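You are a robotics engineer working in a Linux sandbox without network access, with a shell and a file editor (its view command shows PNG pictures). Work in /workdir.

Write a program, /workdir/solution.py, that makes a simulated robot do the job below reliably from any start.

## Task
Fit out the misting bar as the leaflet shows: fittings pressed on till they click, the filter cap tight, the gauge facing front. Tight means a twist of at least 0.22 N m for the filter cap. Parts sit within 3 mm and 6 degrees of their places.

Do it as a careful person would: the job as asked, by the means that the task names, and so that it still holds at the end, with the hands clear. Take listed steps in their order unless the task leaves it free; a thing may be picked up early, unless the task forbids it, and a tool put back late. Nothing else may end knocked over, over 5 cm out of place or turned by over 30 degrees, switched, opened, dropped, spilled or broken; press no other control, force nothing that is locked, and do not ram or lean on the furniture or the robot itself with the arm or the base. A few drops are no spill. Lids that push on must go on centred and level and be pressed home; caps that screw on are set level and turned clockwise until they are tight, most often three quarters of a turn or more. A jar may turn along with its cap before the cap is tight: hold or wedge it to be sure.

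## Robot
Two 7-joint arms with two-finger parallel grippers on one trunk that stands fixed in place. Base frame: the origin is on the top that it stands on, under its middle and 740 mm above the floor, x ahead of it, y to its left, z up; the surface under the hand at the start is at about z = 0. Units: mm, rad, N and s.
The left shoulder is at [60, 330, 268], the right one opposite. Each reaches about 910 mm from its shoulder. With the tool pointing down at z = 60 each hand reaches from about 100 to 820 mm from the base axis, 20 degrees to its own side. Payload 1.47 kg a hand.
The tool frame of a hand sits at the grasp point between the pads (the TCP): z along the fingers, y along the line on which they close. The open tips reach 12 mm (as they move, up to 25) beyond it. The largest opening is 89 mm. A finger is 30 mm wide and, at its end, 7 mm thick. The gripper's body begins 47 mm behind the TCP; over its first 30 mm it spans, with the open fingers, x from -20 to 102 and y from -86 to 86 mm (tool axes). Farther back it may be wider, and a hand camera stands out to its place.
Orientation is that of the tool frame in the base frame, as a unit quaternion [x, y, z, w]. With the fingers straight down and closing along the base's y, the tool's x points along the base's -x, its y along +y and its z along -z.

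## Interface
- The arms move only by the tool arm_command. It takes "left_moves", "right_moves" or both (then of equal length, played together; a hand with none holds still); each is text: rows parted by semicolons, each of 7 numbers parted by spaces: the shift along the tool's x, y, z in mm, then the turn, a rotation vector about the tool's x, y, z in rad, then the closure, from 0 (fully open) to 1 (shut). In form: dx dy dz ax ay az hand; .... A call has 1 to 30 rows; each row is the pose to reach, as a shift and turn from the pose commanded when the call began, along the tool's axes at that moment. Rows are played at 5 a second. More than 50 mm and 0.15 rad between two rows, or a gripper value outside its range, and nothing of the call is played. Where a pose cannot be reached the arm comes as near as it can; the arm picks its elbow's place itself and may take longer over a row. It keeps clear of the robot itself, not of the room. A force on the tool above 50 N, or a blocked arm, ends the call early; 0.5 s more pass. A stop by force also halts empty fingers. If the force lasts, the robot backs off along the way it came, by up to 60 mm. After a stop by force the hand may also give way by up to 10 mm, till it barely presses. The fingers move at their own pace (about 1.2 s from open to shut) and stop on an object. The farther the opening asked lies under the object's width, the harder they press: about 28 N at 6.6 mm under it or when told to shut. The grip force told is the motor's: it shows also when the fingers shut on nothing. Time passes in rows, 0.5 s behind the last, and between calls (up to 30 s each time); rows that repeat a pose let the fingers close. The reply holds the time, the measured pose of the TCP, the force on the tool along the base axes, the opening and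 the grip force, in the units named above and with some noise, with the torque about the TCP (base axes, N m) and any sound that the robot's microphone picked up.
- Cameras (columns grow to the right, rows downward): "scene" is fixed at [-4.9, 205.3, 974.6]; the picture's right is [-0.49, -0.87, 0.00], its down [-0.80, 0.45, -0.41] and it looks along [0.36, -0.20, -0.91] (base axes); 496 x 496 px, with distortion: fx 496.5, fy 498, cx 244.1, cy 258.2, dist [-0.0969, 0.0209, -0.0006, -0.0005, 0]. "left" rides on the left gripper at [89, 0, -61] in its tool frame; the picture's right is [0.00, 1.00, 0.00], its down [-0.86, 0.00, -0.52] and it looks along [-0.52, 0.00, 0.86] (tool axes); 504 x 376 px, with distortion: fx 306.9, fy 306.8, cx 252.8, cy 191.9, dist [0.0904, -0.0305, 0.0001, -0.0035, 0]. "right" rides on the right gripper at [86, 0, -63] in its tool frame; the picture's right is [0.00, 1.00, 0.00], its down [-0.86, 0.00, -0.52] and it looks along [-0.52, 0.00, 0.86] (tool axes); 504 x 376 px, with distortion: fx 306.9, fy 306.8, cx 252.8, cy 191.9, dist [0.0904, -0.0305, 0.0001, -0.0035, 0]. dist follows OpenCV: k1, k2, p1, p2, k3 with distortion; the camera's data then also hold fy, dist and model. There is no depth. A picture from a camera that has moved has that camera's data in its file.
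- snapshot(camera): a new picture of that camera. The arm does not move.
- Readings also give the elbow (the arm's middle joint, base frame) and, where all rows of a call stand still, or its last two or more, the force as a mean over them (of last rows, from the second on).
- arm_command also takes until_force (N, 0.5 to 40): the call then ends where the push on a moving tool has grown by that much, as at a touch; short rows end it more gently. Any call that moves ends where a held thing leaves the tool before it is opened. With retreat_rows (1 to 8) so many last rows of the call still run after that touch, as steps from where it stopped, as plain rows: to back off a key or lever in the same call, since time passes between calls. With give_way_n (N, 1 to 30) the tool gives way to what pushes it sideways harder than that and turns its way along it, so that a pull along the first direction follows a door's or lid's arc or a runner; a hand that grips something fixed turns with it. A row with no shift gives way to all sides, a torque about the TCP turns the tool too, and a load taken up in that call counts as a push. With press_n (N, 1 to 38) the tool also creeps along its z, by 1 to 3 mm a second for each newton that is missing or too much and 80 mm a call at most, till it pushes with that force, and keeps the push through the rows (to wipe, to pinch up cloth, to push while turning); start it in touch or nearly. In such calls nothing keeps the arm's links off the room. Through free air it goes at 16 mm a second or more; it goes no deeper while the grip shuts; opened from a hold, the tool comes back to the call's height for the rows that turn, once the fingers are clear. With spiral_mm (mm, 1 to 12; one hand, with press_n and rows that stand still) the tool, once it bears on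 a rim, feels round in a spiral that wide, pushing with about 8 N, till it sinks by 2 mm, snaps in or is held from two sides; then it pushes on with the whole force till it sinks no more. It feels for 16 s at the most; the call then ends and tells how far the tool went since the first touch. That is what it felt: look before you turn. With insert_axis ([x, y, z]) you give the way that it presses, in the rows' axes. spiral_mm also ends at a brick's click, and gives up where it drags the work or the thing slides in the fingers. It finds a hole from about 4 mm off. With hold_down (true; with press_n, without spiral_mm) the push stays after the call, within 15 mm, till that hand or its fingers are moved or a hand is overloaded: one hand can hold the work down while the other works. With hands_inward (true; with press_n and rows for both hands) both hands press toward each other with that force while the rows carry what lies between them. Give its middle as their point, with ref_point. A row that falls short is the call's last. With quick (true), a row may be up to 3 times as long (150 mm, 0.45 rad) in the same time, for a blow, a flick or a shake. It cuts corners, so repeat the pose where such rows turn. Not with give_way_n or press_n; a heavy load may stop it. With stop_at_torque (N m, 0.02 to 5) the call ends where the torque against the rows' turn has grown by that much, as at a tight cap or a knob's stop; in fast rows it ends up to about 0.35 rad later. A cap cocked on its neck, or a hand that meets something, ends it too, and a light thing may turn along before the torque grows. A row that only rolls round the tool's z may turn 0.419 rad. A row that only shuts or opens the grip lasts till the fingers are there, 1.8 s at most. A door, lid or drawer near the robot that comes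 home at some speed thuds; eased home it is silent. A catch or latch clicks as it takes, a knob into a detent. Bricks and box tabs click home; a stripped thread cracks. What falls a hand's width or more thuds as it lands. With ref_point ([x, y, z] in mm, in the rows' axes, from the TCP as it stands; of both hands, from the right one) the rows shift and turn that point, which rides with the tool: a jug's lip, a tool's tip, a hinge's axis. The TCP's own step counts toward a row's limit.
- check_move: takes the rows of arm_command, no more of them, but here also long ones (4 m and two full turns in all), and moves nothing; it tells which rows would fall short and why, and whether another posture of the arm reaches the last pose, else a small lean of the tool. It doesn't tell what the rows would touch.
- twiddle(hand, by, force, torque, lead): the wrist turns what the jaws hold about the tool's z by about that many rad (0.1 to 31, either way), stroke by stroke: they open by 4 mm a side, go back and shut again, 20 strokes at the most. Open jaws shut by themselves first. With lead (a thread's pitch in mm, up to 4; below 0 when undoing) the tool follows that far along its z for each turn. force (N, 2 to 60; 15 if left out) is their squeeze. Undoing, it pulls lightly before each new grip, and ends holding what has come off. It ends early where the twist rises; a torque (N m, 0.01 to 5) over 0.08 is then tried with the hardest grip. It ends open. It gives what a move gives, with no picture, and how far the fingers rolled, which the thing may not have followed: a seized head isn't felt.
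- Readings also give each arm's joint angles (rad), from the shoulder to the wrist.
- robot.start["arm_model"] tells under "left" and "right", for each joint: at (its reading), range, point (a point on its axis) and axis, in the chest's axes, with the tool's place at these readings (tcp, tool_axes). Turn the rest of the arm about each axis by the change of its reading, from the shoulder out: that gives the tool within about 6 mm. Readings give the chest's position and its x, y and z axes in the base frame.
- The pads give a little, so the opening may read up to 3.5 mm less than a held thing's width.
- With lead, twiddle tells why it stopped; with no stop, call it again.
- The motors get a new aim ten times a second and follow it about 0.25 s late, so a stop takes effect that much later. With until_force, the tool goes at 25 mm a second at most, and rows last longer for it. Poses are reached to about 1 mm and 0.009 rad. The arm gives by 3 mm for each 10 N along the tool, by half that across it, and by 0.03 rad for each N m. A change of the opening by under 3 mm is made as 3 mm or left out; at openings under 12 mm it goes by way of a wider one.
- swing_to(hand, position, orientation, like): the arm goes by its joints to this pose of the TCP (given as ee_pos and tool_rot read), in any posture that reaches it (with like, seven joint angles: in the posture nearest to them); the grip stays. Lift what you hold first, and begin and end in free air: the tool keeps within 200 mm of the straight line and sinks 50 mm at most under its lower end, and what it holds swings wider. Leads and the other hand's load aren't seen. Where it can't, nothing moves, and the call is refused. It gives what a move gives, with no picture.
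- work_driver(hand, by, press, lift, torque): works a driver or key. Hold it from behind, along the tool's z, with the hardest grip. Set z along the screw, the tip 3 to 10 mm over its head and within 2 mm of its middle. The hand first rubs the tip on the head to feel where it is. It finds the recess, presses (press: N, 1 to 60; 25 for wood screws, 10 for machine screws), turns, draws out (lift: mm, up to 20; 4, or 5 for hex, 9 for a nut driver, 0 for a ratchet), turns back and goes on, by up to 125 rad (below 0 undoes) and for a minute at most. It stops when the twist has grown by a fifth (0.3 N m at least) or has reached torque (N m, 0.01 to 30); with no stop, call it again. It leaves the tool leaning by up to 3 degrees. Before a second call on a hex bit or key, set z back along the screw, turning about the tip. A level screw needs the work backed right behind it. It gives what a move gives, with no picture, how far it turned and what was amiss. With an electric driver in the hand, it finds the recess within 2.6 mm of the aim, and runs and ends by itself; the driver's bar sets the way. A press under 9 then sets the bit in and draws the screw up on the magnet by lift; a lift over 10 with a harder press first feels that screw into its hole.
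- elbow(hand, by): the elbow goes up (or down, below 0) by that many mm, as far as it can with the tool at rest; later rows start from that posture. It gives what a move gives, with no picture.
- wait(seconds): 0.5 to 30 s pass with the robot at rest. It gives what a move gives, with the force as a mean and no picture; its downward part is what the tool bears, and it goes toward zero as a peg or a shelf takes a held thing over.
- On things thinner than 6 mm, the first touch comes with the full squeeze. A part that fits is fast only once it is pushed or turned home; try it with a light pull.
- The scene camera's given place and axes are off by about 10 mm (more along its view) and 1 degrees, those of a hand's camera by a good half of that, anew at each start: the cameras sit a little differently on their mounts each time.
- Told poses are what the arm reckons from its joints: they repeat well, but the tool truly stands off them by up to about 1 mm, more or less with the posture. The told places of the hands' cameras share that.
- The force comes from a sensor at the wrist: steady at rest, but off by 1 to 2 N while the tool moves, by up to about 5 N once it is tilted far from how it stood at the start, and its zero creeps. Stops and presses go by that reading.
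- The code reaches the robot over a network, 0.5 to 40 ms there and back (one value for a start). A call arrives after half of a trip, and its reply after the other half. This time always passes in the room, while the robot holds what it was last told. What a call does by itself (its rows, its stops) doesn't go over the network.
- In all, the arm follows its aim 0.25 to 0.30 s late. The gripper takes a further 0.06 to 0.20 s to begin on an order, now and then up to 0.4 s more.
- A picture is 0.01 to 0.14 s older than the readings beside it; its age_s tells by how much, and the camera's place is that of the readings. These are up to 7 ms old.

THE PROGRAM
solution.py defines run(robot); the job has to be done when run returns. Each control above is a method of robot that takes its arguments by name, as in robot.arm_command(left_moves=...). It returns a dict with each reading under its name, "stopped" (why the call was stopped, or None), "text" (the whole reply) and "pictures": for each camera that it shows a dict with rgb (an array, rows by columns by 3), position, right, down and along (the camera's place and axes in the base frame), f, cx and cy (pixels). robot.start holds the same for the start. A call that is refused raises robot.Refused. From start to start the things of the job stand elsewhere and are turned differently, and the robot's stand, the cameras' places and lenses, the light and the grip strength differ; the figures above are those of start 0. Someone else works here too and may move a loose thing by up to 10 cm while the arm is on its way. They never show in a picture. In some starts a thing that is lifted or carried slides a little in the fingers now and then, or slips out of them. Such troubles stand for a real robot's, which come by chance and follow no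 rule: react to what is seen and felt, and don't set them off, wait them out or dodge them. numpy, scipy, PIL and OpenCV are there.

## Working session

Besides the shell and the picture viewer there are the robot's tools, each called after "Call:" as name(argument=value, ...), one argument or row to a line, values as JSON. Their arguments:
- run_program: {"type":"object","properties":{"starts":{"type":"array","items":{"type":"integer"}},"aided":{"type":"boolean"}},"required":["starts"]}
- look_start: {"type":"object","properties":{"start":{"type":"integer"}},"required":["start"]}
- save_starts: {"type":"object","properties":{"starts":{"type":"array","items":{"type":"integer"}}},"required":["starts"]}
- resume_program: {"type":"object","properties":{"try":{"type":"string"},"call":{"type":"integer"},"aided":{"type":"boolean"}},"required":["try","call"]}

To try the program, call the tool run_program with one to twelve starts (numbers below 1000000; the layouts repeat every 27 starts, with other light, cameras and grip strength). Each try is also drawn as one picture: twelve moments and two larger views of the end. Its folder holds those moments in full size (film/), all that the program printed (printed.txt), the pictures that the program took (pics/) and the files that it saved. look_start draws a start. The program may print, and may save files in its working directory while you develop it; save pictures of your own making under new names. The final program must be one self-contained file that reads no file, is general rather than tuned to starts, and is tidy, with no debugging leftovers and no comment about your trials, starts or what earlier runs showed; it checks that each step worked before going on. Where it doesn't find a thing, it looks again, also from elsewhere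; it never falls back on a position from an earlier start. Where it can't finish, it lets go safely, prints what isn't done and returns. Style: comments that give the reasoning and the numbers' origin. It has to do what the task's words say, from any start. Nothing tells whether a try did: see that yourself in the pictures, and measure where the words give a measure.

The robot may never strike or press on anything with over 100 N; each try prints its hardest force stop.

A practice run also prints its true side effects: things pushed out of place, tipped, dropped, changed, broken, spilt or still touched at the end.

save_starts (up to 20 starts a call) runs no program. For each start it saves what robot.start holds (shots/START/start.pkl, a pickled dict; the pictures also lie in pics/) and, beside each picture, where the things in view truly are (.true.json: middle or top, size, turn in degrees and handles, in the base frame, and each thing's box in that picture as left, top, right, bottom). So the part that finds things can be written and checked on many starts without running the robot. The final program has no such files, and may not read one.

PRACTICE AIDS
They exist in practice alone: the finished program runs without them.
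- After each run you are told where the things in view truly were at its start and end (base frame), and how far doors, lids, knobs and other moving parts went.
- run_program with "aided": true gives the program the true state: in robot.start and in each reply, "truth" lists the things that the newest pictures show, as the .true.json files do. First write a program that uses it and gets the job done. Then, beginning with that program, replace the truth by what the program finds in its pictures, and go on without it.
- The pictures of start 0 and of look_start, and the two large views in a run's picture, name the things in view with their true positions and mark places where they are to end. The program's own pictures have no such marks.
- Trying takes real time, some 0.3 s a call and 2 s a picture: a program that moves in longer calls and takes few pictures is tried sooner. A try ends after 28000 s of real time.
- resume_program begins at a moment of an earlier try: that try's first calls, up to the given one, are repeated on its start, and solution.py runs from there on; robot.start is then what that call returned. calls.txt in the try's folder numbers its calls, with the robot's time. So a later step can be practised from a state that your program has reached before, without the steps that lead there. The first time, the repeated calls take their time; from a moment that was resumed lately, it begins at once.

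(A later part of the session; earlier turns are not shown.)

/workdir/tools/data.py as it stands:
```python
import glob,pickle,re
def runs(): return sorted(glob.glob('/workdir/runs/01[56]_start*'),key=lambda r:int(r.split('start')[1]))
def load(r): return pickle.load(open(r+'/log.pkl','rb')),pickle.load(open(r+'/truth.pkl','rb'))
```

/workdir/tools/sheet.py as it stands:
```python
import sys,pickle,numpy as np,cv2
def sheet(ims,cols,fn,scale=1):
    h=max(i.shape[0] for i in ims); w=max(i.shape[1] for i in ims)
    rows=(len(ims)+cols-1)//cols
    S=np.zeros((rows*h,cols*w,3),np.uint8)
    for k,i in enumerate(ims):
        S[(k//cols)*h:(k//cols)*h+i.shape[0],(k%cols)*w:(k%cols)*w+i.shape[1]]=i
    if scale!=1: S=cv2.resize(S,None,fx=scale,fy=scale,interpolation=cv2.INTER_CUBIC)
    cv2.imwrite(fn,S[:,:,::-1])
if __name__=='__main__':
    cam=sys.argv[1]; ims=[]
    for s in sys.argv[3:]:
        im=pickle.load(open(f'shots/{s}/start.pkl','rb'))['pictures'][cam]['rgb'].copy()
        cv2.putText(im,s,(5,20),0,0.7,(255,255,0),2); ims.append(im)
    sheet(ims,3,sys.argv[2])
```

```bash
cd /workdir; cat src/h_job.py
```

```text
# --------------------------------------------------------------------------------------
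# The job.
# --------------------------------------------------------------------------------------

# Where a part goes, in the stand's frame: its foot when home; how far above that the foot first
# meets the mouth, is surely inside it, and is let go; and the yaws that will do.
Seat = namedtuple("Seat", "foot mouth inside loose yaws")
ANY_YAW = circle(24)
SPIGOT_HOME, NOZZLE_DEPTH = 37.2, 9.2


def socket(x, y):
    return Seat((x, y, SPIGOT_HOME), RING_TOP - SPIGOT_HOME, 7.0, 2.0, ANY_YAW)


SEATS = {  # in the leaflet's order
    **{f"{colour} riser": socket(RINGS[colour], ROW) for colour in RISERS},
    **{f"{colour} nozzle": Seat((RINGS[colour], ROW, SPIGOT_HOME + tall - NOZZLE_DEPTH), NOZZLE_DEPTH, 5.5, 2.5, ANY_YAW) for colour, tall in RISERS.items()},
    "stopper": socket(RINGS["white"], ROW),
    "screen": Seat((HOUSING, -ROW, 35), 39, 34, 18, ANY_YAW),
    "cap": Seat((HOUSING, -ROW, 63), 22, 14, 9, ANY_YAW),  # it passes over the screen and bears 10 mm above home
    "coupling": Seat((INLET, -ROW, 44), 18, 13.5, 10, ANY_YAW),
    "tap": Seat((TAP_STEM, -ROW, 47), 10.5, 5.5, 2.0, circle(6)),
    "gauge": socket(GAUGE_SOCKET, -ROW),
}
NEEDS = {**{f"{colour} nozzle": f"{colour} riser" for colour in RISERS}, "cap": "screen"}
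HARDEST_PUSH = 47.5  # push fits take up to 45 N, and the arm stops itself at 50
PITCH, STROKE = 3.0, -150 * DEG  # the cap's thread; clockwise from above
TIGHT = 0.36  # N m: well over the 0.22 asked for, and under the 0.6 at which the pads slip


class Fitter(Bench):
    """Takes the parts to the stand and makes them fast."""

    def home(self, part, rise=0.0):
        return self.stand.pose @ pose(np.add(SEATS[part.name].foot, rise * UP))

    def seat_goals(self, part):
        """The poses in which a part may be let go on the stand, and their costs. Where the
        fingers can't follow a spigot all the way in, it drops the rest by itself."""
        seat = SEATS[part.name]
        rise, yaw = grid([0, 4, 7.5] if part.spigot else [0], seat.yaws)
        return raised(self.home(part, seat.loose) @ turn(UP, yaw), rise), 0.25 * rise

    def arrive(self, way):
        """Goes to a perch straight above a way's pose, high enough to pass over the stand."""
        hand, hand.aim = way.hand, way.frame @ way.hold.tool
        joints = hand.chain.perch(way.joints, OVER_STAND - HOVER - min(way.frame[2, 3], (way.frame @ way.hold.tool)[2, 3] - 25))
        if not (self.go(hand, joints) or self.go(hand, way.joints)):
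            raise Setback(f"no free way for the {hand.side} hand")

    def leave(self):
        self.hand.rise(OVER_STAND + 25 - min(self.hand.pose[2, 3], self.hand.foot_height + 25))

    # ---- Taking and carrying

    def take(self, part, way):
        hand, hold = way.hand, way.hold
        part.pose, hand.taken = way.frame, part
        hand.grip(way.opening)
        self.arrive(way)
        for height in (45, 30):
            self.check_surroundings(part.middle, part)
            tool = part.pose @ hold.tool
            if self.space(hand, part).round_hand(tool[None], way.opening)[0] < -1:
                raise Setback(f"no room to take the {part.name} after all")
            hand.lower(raised(tool, height))
        if hand.feel(tool, 4):
            if hand.pose[2, 3] > tool[2, 3] + 2.5:
                raise Setback(f"the fingers met something on their way to the {part.name}")
            hand.glide(raised(hand.pose, 0.7))
        hand.grip(0)
        # The pads give by up to 3.5 mm, and a nozzle's hexagon may lie flats or corners out.
        if not -4.5 < hand.gap - hold.width < 3:
            raise Setback(f"the fingers did not close on the {part.name} as planned")
        # The pads centre and square the part; only its place along them is as it lay.
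        slack = step_of(inverse(hand.pose) @ tool) * [1, 0, 1, 0, 1, 0]
        hand.part, hand.hold, hand.grasp, hand.origin = part, hold, twist(slack) @ inverse(hold.tool), part.pose
        part.pose, part.mounted = None, None
        self.link.sounds.clear()
        hand.glide(raised(hand.pose, 25), 8)
        self.leave()

    def check_grasp(self, view):
        """Sees whether the part has slid in the fingers. One picture can mislead, so a second
        one, with other things behind the part, has to bear it out."""
        hand, views = self.hand, [view.of_load(self.things())]
        if find_slide(views, hand.part, hand.grasp) is not None:
            hand.glide(raised(hand.pose, 25))
            slid = find_slide(views + [self.snap().of_load(self.things())], hand.part, hand.grasp)
            hand.grasp = hand.grasp if slid is None else slid

    def bring_over(self, goals, level, focus=None):
        """Takes what is held over the best of the goals that `goals()` gives, and down till its
        origin is at a level, looking twice on the way. Returns the tool's pose at that goal and
        the opening to let go with."""
        hand, part = self.hand, self.hand.part
        for _ in range(3):
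            # What was planned with 1 mm to spare still holds when the grasp is that much off.
            way, = best_ways(hand, self.space(hand), [hand.hold._replace(tool=inverse(hand.grasp))], *goals(), MARGIN - 2.5)
            if way is None:
                break
            chosen = np.abs(goals()[0] - way.frame).sum((1, 2)).argmin()
            self.arrive(way)
            try:
                for above in (20, 0):
                    self.check_grasp(self.check_surroundings(way.frame[:3, 3], focus))
                    tool = goals()[0][chosen] @ inverse(hand.grasp)
                    if self.space(hand).round_hand(tool[None], hand.gap)[0] < MARGIN - 3 or angle(tool[:3, 2], hand.pose[:3, 2]) > 10 * DEG:
                        raise Moved([])
                    hand.lower(raised(tool, level + above - way.frame[2, 3]))
                return tool, way.opening
            except Moved as trouble:
                self.leave()
                self.catch_up(trouble.things)
                self.park(self.other(hand))
                self.hand = hand
        raise Setback(f"the {part.name} can't be brought to its place as it is held")

    def set_down(self, tool, into_hole):
        """Lowers what is held by touch; returns how far the hand stays above the pose given."""
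        hand = self.hand
        free = hand.force
        # Stopped on a rim or in a chamfer, it feels round for the hole.
        if hand.feel(tool, 4, 2) and into_hole and hand.pose[2, 3] > tool[2, 3] + 2.5:
            hand.play(np.zeros((1, 6)), press_n=10, spiral_mm=4, insert_axis=(-hand.pose[2, :3]).tolist())
        hand.relax(free)
        return hand.pose[2, 3] - tool[2, 3]

    def let_go(self, opening):
        hand = self.hand
        hand.grip(opening)
        part, hand.part = hand.part, None
        if part is not None and part.mounted is None:
            part.pose = hand.pose @ hand.grasp
        hand.glide(raised(hand.pose, 20), 8)
        self.leave()

    def lay_down(self, frames):
        """Puts what is held down in one of these poses, on the table or in a rack."""
        part = self.hand.part
        racked = part.spigot > 0 and frames[0, 2, 2] > 0.96
        tool, opening = self.bring_over(lambda: (frames, 0.0), frames[0, 2, 3] + 6 + part.spigot * racked)
        if self.set_down(raised(tool, 0 if racked else -4), racked) > 8:
            self.leave()
            raise Setback(f"the {part.name} can't be put down there")
        self.let_go(opening)
        self.find(part)

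    def insert(self, part):
        """Lowers what is held into its seat as far as it goes without force, and lets go."""
        hand, seat = self.hand, SEATS[part.name]
        for _ in range(3):
            tool, opening = self.bring_over(lambda: self.seat_goals(part), seat.foot[2] + seat.mouth + 5, self.stand)
            short = self.set_down(tool, True)
            placed = inverse(self.stand.pose) @ raised(tool, short) @ hand.grasp
            if short < 1.5 or placed[2, 3] < seat.foot[2] + seat.inside or self.clicked():
                part.mounted = pose((*seat.foot[:2], placed[2, 3]), placed[:3, :3])
                self.restack()
                return self.let_go(opening)
            self.leave()
        raise Setback(f"the {part.name} does not find its seat")

    def rearrange(self, part):
        """A way to move a part to where it can be taken well, or else a neighbour out of its way."""
        near = [p for p in self.parts if p.pose is not None and p.mounted is None and length(p.middle - part.middle) < 110]
        for moved in sorted(near, key=lambda p: length(p.middle - part.middle)):
            plans = []
            for rest in resting_poses(self, moved, moved.middle):
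                way = best_move(self, moved, moved.pose, rest @ moved.twins)
                then = way and (way if moved is not part else best_move(self, part, rest, *self.seat_goals(part)))
                plans += [(way.cost + then.cost, way, rest @ moved.twins)] if then else []
                if len(plans) == 4:
                    break
            if plans:
                return moved, *min(plans, key=lambda plan: plan[0])[1:]
        raise Setback(f"the {part.name} can't be got hold of")

    def mount(self, part):
        """Brings a part to its seat, by way of the table if it lies badly."""
        for _ in range(4):
            way = best_move(self, part, part.pose, *self.seat_goals(part))
            if way:
                self.take(part, way)
                return self.insert(part)
            moved, way, frames = self.rearrange(part)
            self.take(moved, way)
            self.lay_down(frames)
        raise Setback(f"the {part.name} still lies badly")

    # ---- Making fast

    def come_over(self, part, way):
        """Goes over a mounted part and sights the stand from there; returns the tool's goal."""
        self.arrive(way)
        before = self.stand.pose
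        self.check_surroundings(part.middle, self.stand)
        return self.stand.pose @ inverse(before) @ way.frame @ way.hold.tool

    def touch_top(self, part):
        """Sets shut fingertips on a mounted part; returns their pose on it when it is home."""
        way = self.best_way_on(part, pressing_holds(part.shape.corners[:, 2].max()), self.home(part) @ turn(UP, ANY_YAW))
        hand = way.hand
        hand.grip(0)
        tool = self.come_over(part, way)
        seat = SEATS[part.name]
        hand.lower(raised(tool, part.mounted[2, 3] - seat.foot[2] + 12))
        self.free = hand.force
        if not hand.feel(raised(tool, -4), 3, 2) or hand.pose[2, 3] > tool[2, 3] + seat.mouth - 1.5:
            raise Setback(f"the {part.name} is not in its seat")
        return tool

    def best_way_on(self, part, holds, frames):
        ways = [cheapest(best_ways(hand, self.space(hand, part), holds, frames, 0.4 * (hand is not self.hand))) for hand in self.hands]
        if not any(ways):
            raise Setback(f"no hand gets at the {part.name} on the stand")
        return cheapest(ways)

    def press(self, part):
        """Pushes a part home with the fingertips, in steps of about 5 N, till it clicks. The
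        arm drifts sideways as it pushes, so each step also steers back onto the axis."""
        tool, hand = self.touch_top(part), self.hand
        clicks, limit = (part.name != "screen"), (HARDEST_PUSH if part.name != "screen" else 8)  # the screen only slides in
        start, given = hand.pose[:3, 3], np.zeros(3)
        for _ in range(25):
            push, height = hand.force - self.free, hand.pose[2, 3] - tool[2, 3]
            if self.clicked() or push[2] > limit - 1 or height < (-2 if clicks else 1.2):
                break
            step = (start - hand.pose[:3, 3] + 0.35 * push) * [1, 1, 0] - UP * min(3.5, (limit - push[2]) * 0.6)
            given += step
            if hand.shift(step):
                given[:] = 0  # a stop takes the push back by itself
                break
        done = self.clicked() or abs(hand.pose[2, 3] - tool[2, 3]) < (0.5 if clicks else 1.8)
        hand.shift(10 * UP - given, 5)
        self.leave()
        if not done:
            raise Setback(f"the {part.name} did not click")

    def clicked(self):
        return any("snap" in sound or "click" in sound for sound in self.link.sounds)

    def grip_to_turn(self, part, holds, frames, by):
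        """Takes hold of a mounted part in the way that allows most of a turn; returns that way
        and how far it allows."""
        options = []
        for hand in self.hands:
            space = self.space(hand, part)
            which, where, tools, opening, cost = clear_ways(space, holds, frames, 0.0)
            joints, strain = hand.chain.postures(tools, space, HOVER)
            cost += 0.3 * strain + 0.3 * (hand is not self.hand) + hand.distrust(tools)
            narrow = np.array([hold.narrow for hold in holds])[which]
            free = free_turns(hand, space, tools, joints, narrow, part.middle, by)
            options += [(Way(cost[k] + 3 * (abs(by) - free[k]), hand, holds[which[k]], frames[where[k]], joints[k], narrow[k]), free[k])
                        for k in np.flatnonzero(np.isfinite(cost) & (free > min(abs(by) - 0.01, 20 * DEG)))]
        if not options:
            raise Setback(f"no hand gets at the {part.name} to turn it")
        way, free = min(options, key=lambda option: option[0].cost)
        way.hand.grip(way.opening)
        tool = self.come_over(part, way)
        way.hand.lower(raised(tool, 25))
        way.hand.lower(tool, 4)
        way.hand.grip(0)
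        if abs(way.hand.gap - way.hold.width) > 4:
            raise Setback(f"the fingers did not close on the {part.name}")
        return way, np.sign(by) * free

    def screw_on(self, cap):
        """Turns the cap down stroke by stroke till the twist rises, then degree by degree."""
        hold = Hold(pose(UP * (7 + tip_reach(48.4))) @ FINGERS_DOWN, 48.4, 57, 57, 0)
        _, stroke = self.grip_to_turn(cap, [hold], cap.pose @ cap.twins, STROKE)
        hand = self.hand
        start, lowest = hand.pose, (self.home(cap, -1) @ hold.tool)[2, 3]
        slack, twist_now, turned = hand.torque, 0.0, 0.0
        hand.shift(-2.5 * UP)  # a light push lets the thread take
        while twist_now < TIGHT and turned < 5.5 * 2 * np.pi:
            sink = min(-stroke / (2 * np.pi) * PITCH, max(hand.pose[2, 3] - lowest, 0))
            if hand.roll(-stroke, sink, stop_at_torque=0.25):
                # A stop springs back a little, so the twist is read at rest.
                for _ in range(14):
                    hand.play([[0, 0, 0, 0, 0, 1 * DEG]] * 3)
                    twist_now = max(twist_now, hand.torque - slack)
                    if twist_now > TIGHT:
                        break
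            turned += angle(start[:3, 0], hand.pose[:3, 0])
            if twist_now > 0.27:  # tight enough, even if a weak grip slips before TIGHT
                break
            hand.grip(hold.narrow)
            hand.roll(-angle(start[:3, 0], hand.pose[:3, 0]), pace=0.4)
            hand.glide(pose((*start[:2, 3], hand.pose[2, 3]), start[:3, :3]))
            slack = hand.torque
            hand.grip(0)
        self.let_go(hold.narrow)
        tool = self.touch_top(cap)
        above = self.hand.pose[2, 3] - tool[2, 3]
        self.leave()
        cap.mounted = pose(np.add(SEATS["cap"].foot, above * UP))
        if twist_now < 0.27 or above > 2.5:
            raise Setback(f"the cap is not tight: {twist_now:.2f} N m, {above:.1f} mm above home")

    def read_dial(self, gauge):
        """Fits the gauge's yaw in its socket, with the side that shows the needle as its face."""
        across = gauge.pose[:3, 1]
        views = self.look_with_either(carry(gauge.pose, DIAL[:3, 3]), 190, 2, dislike=lambda sights: 8 * np.maximum(0.6 - np.abs(sights @ across), 0))
        others = self.things(gauge)
        frames = [fit(views, gauge.shape, gauge.pose @ turn(UP, by * DEG), np.array([1, 1, 2, 0.01, 0.01, 0.3]), others) for by in (0, -25, 25)]
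        frame = max(frames, key=lambda frame: agreement(views, gauge.shape, frame, others)[0])
        votes = []
        for view in views:
            sign = 1 if (view.eye - frame[:3, 3]) @ frame[:3, 1] < 0 else -1
            face = frame @ turn(UP, np.pi * (sign < 0)) @ DIAL @ pose(10 * UP)
            if unit(view.eye - face[:3, 3]) @ face[:3, 2] > 0.33:
                # The needle is at least 19 % darker than the dial; the plain back varies by 2 %.
                votes.append(sign * (needle_contrast(view, face) - 0.07))
        if not votes or agreement(views, gauge.shape, frame, others)[0] < 0.24:
            raise Setback("the gauge's dial can't be made out")
        yaw = heading(inverse(self.stand.pose)[:3, :3] @ frame[:3, 0] * np.sign(sum(votes)))
        gauge.mounted = pose(gauge.mounted[:3, 3]) @ turn(UP, yaw)
        self.restack()
        return yaw

    def face_front(self, gauge):
        """Turns the gauge, still loose in its socket. Flat pads on its faces or its rim square
        it exactly, so after a grip the hand's yaw is the gauge's."""
        holds = [Hold(pose(DIAL[:3, 3]) @ turn(UP, roll) @ turn(Y, lean * DEG) @ pose(UP * (tip + tip_reach(width))) @ FINGERS_DOWN, width, width + 12, width + 12, 0)
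                 for roll, width, tip in ((0, 20, 5), (np.pi / 2, 42, -7)) for lean in (0, -20, 20, -35, 35)]
        for attempt in range(5):
            yaw = self.read_dial(gauge)
            if abs(yaw) < 4 * DEG and attempt:
                return
            way, free = self.grip_to_turn(gauge, holds, gauge.pose @ gauge.twins, -yaw)
            hand = way.hand
            held = inverse(self.stand.pose) @ hand.pose @ inverse(way.hold.tool)
            yaw += (heading(held[:3, 0]) - yaw + np.pi / 2) % np.pi - np.pi / 2
            by = np.clip(-yaw, -abs(free) - 2 * DEG, abs(free) + 2 * DEG)
            hand.swivel(by, gauge.middle, stop_at_torque=0.2)
            gauge.mounted = pose(gauge.mounted[:3, 3]) @ turn(UP, yaw + by)
            self.restack()
            self.let_go(way.opening)
        raise Setback("the gauge does not turn to the front")

    # ---- Setbacks

    def catch_up(self, things):
        """Finds things that have gone from their places; one that is lost holds up only its own step."""
        for thing in things:
            if thing.pose is not None:
                thing.whereabouts, thing.pose = thing.middle, None
        for thing in things:
            try:
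                self.find(thing)
            except Lost:
                if thing.flat:
                    raise

    def free_hand(self):
        """Gets the hand empty and clear. What it holds goes back, or else to a free place."""
        hand = self.hand
        if hand.part is None and hand.opening == 0 and hand.gap > 3:
            hand.grip(hand.gap + 8)
        hand.shift(10 * UP)
        self.leave()
        for frame in [hand.origin, *resting_poses(self, hand.part, hand.origin[:3, 3])] if hand.part else ():
            try:
                return self.lay_down(frame @ hand.part.twins)
            except Setback:
                if hand.part is None:
                    return
        if hand.part:
            hand.feel(raised(hand.pose, -hand.foot_height - 10), 3, 12)
            self.let_go(hand.hold.narrow)

    def recover(self, part, trouble):
        """Frees the hand and finds out where the things now are that were being handled."""
        hand, moved = self.hand, getattr(trouble, "things", [])
        hand.mishaps += [] if moved else [hand.aim]
        self.free_hand()
        self.catch_up([thing for thing in moved if thing.flat])
        self.catch_up([thing for thing in moved if not thing.flat])
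        place = part.whereabouts if part.pose is None else part.middle
        at_seat = place is not None and length((place - self.home(part)[:3, 3])[:2]) < 80
        if part not in moved and not (at_seat and self.seated(part)):
            self.find(part)
        self.catch_up([p for p in self.parts if p.pose is None and p is hand.taken and p is not part])

    def seated(self, part):
        """Looks whether a part is in its seat, loose or home."""
        seat = SEATS[part.name]
        if part.mounted is not None:
            part.whereabouts, part.pose, part.mounted = part.middle, None, None
        views = self.look_with_either(self.home(part, 20)[:3, 3], 260, 2)
        if not self.still_there(views, self.stand, True):
            self.catch_up([self.stand])
            views = self.look_with_either(self.home(part, 20)[:3, 3], 260, 2)
        others = self.things(part)
        yaws = circle(12)[:6] if part.name == "gauge" else seat.yaws[:1]
        frames = [fit(views, part.shape, self.home(part, rise) @ turn(UP, yaw), np.array([1, 1, 4, 0.02, 0.02, 0.3]), others) for rise in (1, 9) for yaw in yaws]
        frame = max(frames, key=lambda frame: agreement(views, part.shape, frame, others)[0])
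        local = inverse(self.stand.pose) @ frame
        if agreement(views, part.shape, frame, others)[0] > 0.35 and local[2, 3] < seat.foot[2] + seat.mouth - 3:
            part.mounted = pose((*seat.foot[:2], local[2, 3])) @ turn(UP, heading(local[:3, 0]))
            self.restack()
        return part.mounted is not None

    def make_fast(self, part):
        """Takes a part from whatever state it is in to its finished one."""
        if part.pose is None:
            self.find(part)
        if part.mounted is None:
            self.mount(part)
        if part.name == "gauge":
            self.face_front(part)
        if part.name == "cap":
            self.screw_on(part)
        else:
            self.press(part)
        part.mounted[2, 3] = SEATS[part.name].foot[2]
        self.restack()

    def fit_out(self, part):
        """Does a part's step, taking it up again after each setback; returns whether it is done."""
        self.link.sounds.clear()
        for hand in self.hands:
            hand.mishaps.clear()
        trouble = None
        for _ in range(8):
            try:
                if trouble:
                    self.recover(part, trouble)
                self.make_fast(part)
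                return True
            except (Setback, self.robot.Refused) as setback:
                trouble = setback
                print(f"{part.name}: {trouble}")
                if isinstance(trouble, Lost):
                    break
        self.free_hand()
        return False

    def work(self, undone):
        """Does the job, and strikes each part off the list once it is fast."""
        for part in self.parts:
            part.holds = holds_on(part)
        self.catch_up(self.survey())
        parts = {part.name: part for part in self.parts}
        for name in SEATS:
            if NEEDS.get(name) not in undone and self.fit_out(parts[name]):
                undone.remove(name)
        for hand in self.hands:
            self.park(hand)


def run(robot):
    undone = list(SEATS)
    try:
        Fitter(robot).work(undone)
    except (Setback, robot.Refused) as trouble:
        print(f"Stopped: {trouble}")
    print("Not done: " + ", ".join(undone) if undone else "The misting bar is fitted out.")
```

```bash
cd /workdir; cat tools/hook.py tools/replay.py tools/held.py tools/build.sh tools/ed.py; ls tools runs | head -120
```

```text
# ======== development tracing (not part of the final program)
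import pickle as _pickle, time as _time, traceback as _tb
_LOG, _DEPTH, _OUT, _T = [], [0], open("trace.txt", "w"), [0.0]
_NAMES = {'cap': 'filter cap', 'tap': 'tap grip', 'coupling': 'hose coupling', 'gauge': 'pressure gauge', 'screen': 'filter screen', 'stopper': 'end stopper', 'stand': 'misting bar stand', 'leaflet': 'leaflet'}
for _c in ('red', 'green', 'yellow'):
    _NAMES[_c + ' riser'] = _c + ' riser pipe'; _NAMES[_c + ' nozzle'] = _c + ' mist nozzle'
_TRUTH, _BENCH = {}, []
def _v(a, n=1): return "[" + " ".join(f"{x:.{n}f}" for x in np.ravel(a)) + "]"
def _say(s):
    _OUT.write(f"{len(_LOG):4d} t{_T[0]:6.1f} c{_time.process_time():5.0f} " + "  " * _DEPTH[0] + s + "\n"); _OUT.flush()
def _short(a):
    if isinstance(a, Thing): return a.name
    if isinstance(a, Hand): return a.side
    if isinstance(a, Way):
        t = a.frame @ a.hold.tool
        return f"<{a.hand.side[0]} c{a.cost:.1f} phi{angle(a.hold.tool[:3,2],-UP)/DEG:.0f} lean{angle(t[:3,2],-UP)/DEG:.0f}{'u' if t[2,0]>0 else 'd'} w{a.hold.width:.0f} o{a.opening:.0f} h{a.hold.cost:.1f} q{_v(a.joints)}>"
    if isinstance(a, (bool, np.bool_, str)) or a is None: return str(a)
    if isinstance(a, (int, float)): return f"{a:.2f}"
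    if isinstance(a, np.ndarray) and a.shape == (4, 4): return "@" + _v(a[:3, 3])
    if isinstance(a, np.ndarray) and a.size <= 7: return _v(a)
    if isinstance(a, (list, tuple)) and len(a) < 13: return "(" + ",".join(map(_short, a)) + ")"
    return "."
def _err(thing, frame):
    t = _TRUTH.get(_NAMES.get(thing.name))
    if frame is None or t is None: return ""
    if thing.name == 'stand': return f" err{_v(frame[:2,3]-t['centre'][:2])} yaw{(heading(frame[:3,0])/DEG-t['yaw']+180)%360-180:.1f}"
    if thing.flat: return ""
    return f" err{_v(carry(frame,thing.shape.middle)-t['centre'])} tilt {angle(frame[:3,2],UP)/DEG:.1f}/{t.get('tilt')}"
def _state(b):
    h = b.hand
    return dict(corr={x.side: x.correction.copy() for x in b.hands}, held=h.part and (h.part.name, h.grasp.copy(), tuple(h.hold)), hand=h.side, floor=b.floor,
                casts={x.side: np.median(x.casts, 0) if x.casts else None for x in b.hands}, opening={x.side: x.opening for x in b.hands},
                poses={t.name: None if t.pose is None else t.pose.copy() for t in (b.stand, b.leaflet, *b.parts)},
                mounted={t.name: None if t.mounted is None else t.mounted.copy() for t in b.parts},
                boards=[(None if t.pose is None else t.pose.copy(), t.shape.slabs[1][2][1] * 2) for t in b.boards])
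def _keep(f):
    def fit_out(self, part):
        _STATES[part.name] = dict(_state(self), call=len(_LOG), clutter=self.clutter[0].shape.balls, mount={x.side: x.mount for x in self.hands})
        _pickle.dump(_STATES, open("states.pkl", "wb"))
        return f(self, part)
    return fit_out
_STATES = {}
Fitter.fit_out = _keep(Fitter.fit_out)
_init = Fitter.__init__
def _init2(self, robot):
    _init(self, robot); _BENCH[:] = [self]
Fitter.__init__ = _init2
class Spy:
    def __init__(s, robot): s._r, s.start, s.Refused = robot, robot.start, robot.Refused
    def __getattr__(s, name):
        f = getattr(s._r, name)
        def call(**k):
            try: r = f(**k)
            except s.Refused as e:
                _LOG.append((name, k, str(e))); _say(f"!! {name} refused: {e}"); raise
            _LOG.append((name, k, {**r, 'pictures': {c: {n: v for n, v in p.items() if n != 'rgb'} for c, p in (r.get('pictures') or {}).items()}}))
            _T[0] = r.get('t', _T[0])
            if name == 'snapshot':
                if _BENCH: _LOG[-1][2]['state'] = _state(_BENCH[0])
                tr = r.get('truth') or []
                for t in (tr.get('things', []) if isinstance(tr, dict) else tr): _TRUTH[t['name']] = t
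                _say(f". snapshot #{sum(l[0]=='snapshot' for l in _LOG)} {k['camera']}")
            elif name != 'check_move':
                h = k.get('hand') or ('left' if 'left_moves' in k else 'right')
                rows = k.get(h + '_moves', '').split(';')
                opt = {n: v for n, v in k.items() if n not in ('left_moves', 'right_moves', 'hand', 'position', 'orientation', 'like', 'insert_axis')}
                _say(f". {name[:5]} {h[0]} n{len(rows)} {opt or ''} p{_v(r[h+'_ee_pos'])} f{_v(r[h+'_contact_force'])} tz{r[h+'_wrist_torque'][2]:.2f} g{r[h+'_finger_gap']:.1f}"
                     + (f" q{_v(r[h+'_joint angles'])}" if name == 'swing_to' else "") + (f" STOP {r['stopped']}" if r.get('stopped') else "") + (f" HEARD {r['heard']}" if r.get('heard') else ""))
            return r
        return call
def _trace(cls, names):
    for name in names.split():
        if not hasattr(cls, name): continue
        def wrap(f, name=name):
            def g(self, *a, **k):
                _say(f"{name}({', '.join(map(_short, a))})"); _DEPTH[0] += 1
                try: r = f(self, *a, **k)
                except Exception as e:
                    _DEPTH[0] -= 1; _say(f"{name} XX {type(e).__name__}: {e}"); raise
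                _DEPTH[0] -= 1
                extra = ""
                if name in ('spot', 'still_there'): extra = _err(a[1], a[1].pose) + (" at" + _v(a[1].middle, 0) if a[1].pose is not None else "")
                if name == 'check_grasp': extra = _err(self.hand.part, self.hand.pose @ self.hand.grasp) if self.hand.part else ''
                if r is not None or extra: _say(f"{name} -> {_short(r)}{extra}")
                return r
            return g
        setattr(cls, name, wrap(getattr(cls, name)))
_trace(Fitter, "survey adjust_camera spot find still_there take check_grasp bring_over let_go lay_down insert rearrange mount touch_top press grip_to_turn come_over screw_on read_dial face_front recover seated fit_out inspect set_down free_hand catch_up")
_print = print
def print(*a):
    _say("PRINT " + " ".join(map(str, a))); _print(*a)
_run = run
def run(robot):
    try: _run(Spy(robot))
    except BaseException:
        _say(_tb.format_exc()); raise
    finally:
        _pickle.dump(({**robot.start, 'pictures': {c: {n: v for n, v in p.items() if n != 'rgb'} for c, p in robot.start['pictures'].items()}}, _LOG), open("log.pkl", "wb"))
"""exec this; replay(run, upto) re-runs the present sources on a recorded try and returns the Fitter at that call."""
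exec(open('/workdir/tools/dev.py').read())
import re as _re
class Stop(BaseException): pass
def load_run(run):
    run=glob.glob(f'/workdir/runs/{run}*')[0] if not run.startswith('/') else run
    start,log=pickle.load(open(run+'/log.pkl','rb'))
    fs=iter(sorted((f for f in glob.glob(run+'/pics/*.png') if not os.path.basename(f).startswith('000_')),key=lambda f:int(os.path.basename(f).split('_')[0])))
    for c,p in start['pictures'].items(): p['rgb']=cv2.imread(f'{run}/pics/000_{c}.png')[:,:,::-1]
    for name,k,r in log:
        if name=='snapshot': r['file']=next(fs)
    return start,log
def with_rgb(r):
    if 'file' in r:
        r={**r,'pictures':{c:{**p,'rgb':cv2.imread(r['file'])[:,:,::-1]} for c,p in r['pictures'].items()}}
    return r
class ReplayRobot:
    class Refused(Exception): pass
    def __init__(s,run,upto=None): s.start,s.log=load_run(run); s.n=0; s.upto=len(s.log) if upto is None else upto
    def __getattr__(s,name):
        def call(**k):
            if s.n>=s.upto: raise Stop('end')
            nm,kk,r=s.log[s.n]
            if nm!=name: raise Stop(f'diverged at {s.n}: {name} vs {nm}')
            s.n+=1
            if isinstance(r,str): raise s.Refused(r)
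            return with_rgb(r)
        return call
def replay(run,upto=None):
    rb=ReplayRobot(run,upto); b=Fitter(rb)
    try: b.work(list(SEATS))
    except (Stop,Setback) as e: print('replay:',repr(e),rb.n); b.tb=e.__traceback__
    return b
def local_of(b,fn):
    tb=b.tb; out=None
    while tb:
        if tb.tb_frame.f_code.co_name==fn: out=tb.tb_frame.f_locals
        tb=tb.tb_next
    return out
def all_views(run,hands=None):
    start,log=load_run(run); H=hands or {s:FakeHand(s) for s in('left','right')}; last=start; V=[]
    for i,(name,k,r) in enumerate(log):
        if name=='snapshot':
            v=View(with_rgb(r)['pictures'][k['camera']],H[k['camera']].at(last)); v.call=i+1; v.truth={t['name']:t for t in r.get('truth',[])}; V.append(v)
        elif name!='check_move' and not isinstance(r,str): last=r
    return V,H
"""held.py RUN CALL...: pictures with the held part's assumed outline (magenta)"""
exec(open('/workdir/tools/replay.py').read())
def state_views(run,calls=None):
    start,log=load_run(run); last=start; out=[]
    stand,boards,leaflet,parts=make_things(); P={p.name:p for p in parts}
    for i,(name,k,r) in enumerate(log):
        if name=='snapshot':
            if calls is None or i+1 in calls:
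                st=r['state']; h=FakeHand(k['camera']).at(last); h.correction=st['corr'][h.side]; h.calibrated=True
                h.casts=[st['casts'][h.side]] if st['casts'][h.side] is not None else []
                if st['held']: h.part,h.grasp,h.hold=P[st['held'][0]],st['held'][1],Hold(*st['held'][2])
                v=View(with_rgb(r)['pictures'][k['camera']],h); v.call=i+1; v.truth={t['name']:t for t in r.get('truth',[])}; v.state=st
                out.append(v)
        elif name!='check_move' and not isinstance(r,str): last=r
    return out,stand,boards,leaflet,P
if __name__=='__main__':
    V,stand,boards,leaflet,P=state_views(sys.argv[1],[int(c) for c in sys.argv[2:]]); ims=[]
    for v in V:
        items=[]
        if v.hand.part: v.open=v.past_fingers; items.append((v.hand.part.shape,v.tool@v.hand.grasp))
        if v.state['poses']['stand'] is not None: items.append((stand.shape,v.state['poses']['stand']))
        items+=[(P[n].shape,f) for n,f in v.state['poses'].items() if n in P and f is not None]
        im=overlay(v,items,zoom=float(os.environ.get('Z',1.3)),size=int(os.environ.get('S',0)) or None,centre=carry(v.tool,(0,0,25))); cv2.putText(im,str(v.call),(5,20),0,.6,(255,255,0),2); ims.append(im)
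    n=int(os.environ.get('C',2)); ims+=[ims[0]*0]*(-len(ims)%n)
    cv2.imwrite('/workdir/view/a.png',np.vstack([np.hstack(ims[i:i+n]) for i in range(0,len(ims),n)])[:,:,::-1])
#!/bin/bash
cd /workdir
if [ "$1" = final ]; then cat src/[a-z]_*.py > solution.py; else shift; cat src/[a-z]_*.py "$@" tools/hook.py > solution.py; fi
python3 -m py_compile solution.py && wc -l solution.py
def sub(p,*pairs):
    p='/workdir/src/'+p if '/' not in p else p
    s=open(p).read()
    for a,b in pairs:
        if isinstance(a,tuple):
            i=s.index(a[0]); j=s.index(a[1],i) if a[1] else len(s); s=s[:i]+b+s[j:]
        else:
            assert a in s,(p,a); s=s.replace(a,b)
    open(p,'w').write(s)
runs:
002_start1
004_start0
005_start0
006_start0
007_start0
008_start0
009_start0
010_start0
011_start0
012_start0
013_start0
014_start1
014_start19
015_start1
015_start19
016_start10
016_start12
016_start13
016_start16
016_start20
016_start22
016_start24
016_start3
016_start6
016_start7
016_start8
016_start9
017_start0
018_start0
019_start0
020_start0
021_start0
022_start0
023_start0
024_start0
024_start1
024_start12
024_start13
024_start24
024_start3
024_start6
024_start9

tools:
ba.py
build.sh
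data.py
dbg.py
dev.py
ed.py
g1.py
g2.py
held.py
hook.py
label.py
m1.py
ortho.py
par.sh
pixels.py
plan1.py
plan2.py
plan3.py
pres.py
refine_stand.py
replay.py
sheet.py
showlabel.py
showlog.py
slides.py
t1.py
test_parts.py
tr.sh
truth.py
where.py
```

```bash
cd /workdir; cat tools/dev.py | head -80; ls runs/024_start1 runs/024_start1/film | head -40
```

```text
import sys,pickle,time,glob
sys.path.insert(0,'/workdir/tools')
from data import *
from sheet import sheet
import os
exec(''.join(open(f).read() for f in sorted(glob.glob('/workdir/src/[a-z]_*.py'))))
np.set_printoptions(precision=2,suppress=True,linewidth=190)
class FakeHand:
    def __init__(s,side): s.side=side; s.correction=pose(); s.calibrated=False; s.casts=[]; s.part=None
    def at(s,r): s.pose=pose(r[s.side+'_ee_pos'],Rotation.from_quat(r[s.side+'_tool_rot']).as_matrix()); s.gap=r[s.side+'_finger_gap']; return s
def views_of(run,corr=False):
    L,T=load(run); H={s:FakeHand(s) for s in('left','right')}; V=[]
    if corr:
        C=pickle.load(open(run+'/corr.pkl','rb'))
        for s in H: H[s].correction=C[s]; H[s].calibrated=True
    for tag,h,r,last in L:
        v=View(r['pictures'][h],H[h].at(last)); v.tag=tag; V.append(v)
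    return V,T,H
def flat(t,extra=0): return pose((t['centre'][0],t['centre'][1],0))@turn(UP,t['yaw']*DEG+extra)
def overlay(v,items,zoom=3,size=None,centre=None,others=()):
    im=cv2.resize(v.rgb,None,fx=zoom,fy=zoom,interpolation=cv2.INTER_CUBIC)
    for shape,frame in items:
        o=Outline(v,shape,frame,others)
        for p in v.project(carry(frame,o.points)): cv2.circle(im,tuple(np.int32(np.round((p+.5)*zoom-.5))),0 if zoom<2.1 else 1,(255,0,255),-1)
    if size:
        c=(v.project(centre)+.5)*zoom; im=cv2.getRectSubPix(im,(size,size),(float(c[0]),float(c[1])))
    return np.ascontiguousarray(im[::-1,::-1])
NAMES={'cap':'filter cap','tap':'tap grip','coupling':'hose coupling','gauge':'pressure gauge','screen':'filter screen','stopper':'end stopper','stand':'misting bar stand','leaflet':'leaflet'}
for c in('red','green','yellow'): NAMES[c+' riser']=c+' riser pipe'; NAMES[c+' nozzle']=c+' mist nozzle'
def err(th,T):
    if th.pose is None: return 'none'
    t=T[NAMES[th.name]] if th.name!='board' else min((T['ware board L'],T['ware board R']),key=lambda t:abs(t['centre'][1]-th.pose[1,3]))
    if th.flat:
        P=flat(t,0 if th.name=='stand' else np.pi/2)
        if th.name=='leaflet': P=P@pose((-96.5,0,0))
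        s=step_of(inverse(P)@th.pose); return s[[0,1,5]]*[1,1,57.3]
    return np.r_[th.middle-t['centre'],angle(th.pose[:3,2],UP)/DEG-t['tilt']]
def furniture(T):
    stand,boards,leaflet,parts=make_things()
    stand.pose=flat(T['misting bar stand'])
    for b,s in zip(boards,'LR'): b.pose=flat(T['ware board '+s],np.pi/2)
    if T['leaflet']['centre'][1]<-400: T['leaflet']=dict(T['leaflet'],centre=[565,214,133],yaw=-88)
    leaflet.pose=flat(T['leaflet'],np.pi/2)@pose((-96.5,0,0))
    return stand,boards,leaflet,parts
runs/024_start1:
calls.txt
film
film.png
log.pkl
pics
printed.txt
solution.py
states.pkl
trace.txt

runs/024_start1/film:
00_0s.png
01_57s.png
02_118s.png
03_195s.png
04_319s.png
05_490s.png
06_680s.png
07_940s.png
08_1160s.png
09_1435s.png
10_1681s.png
11_1971s.png
```

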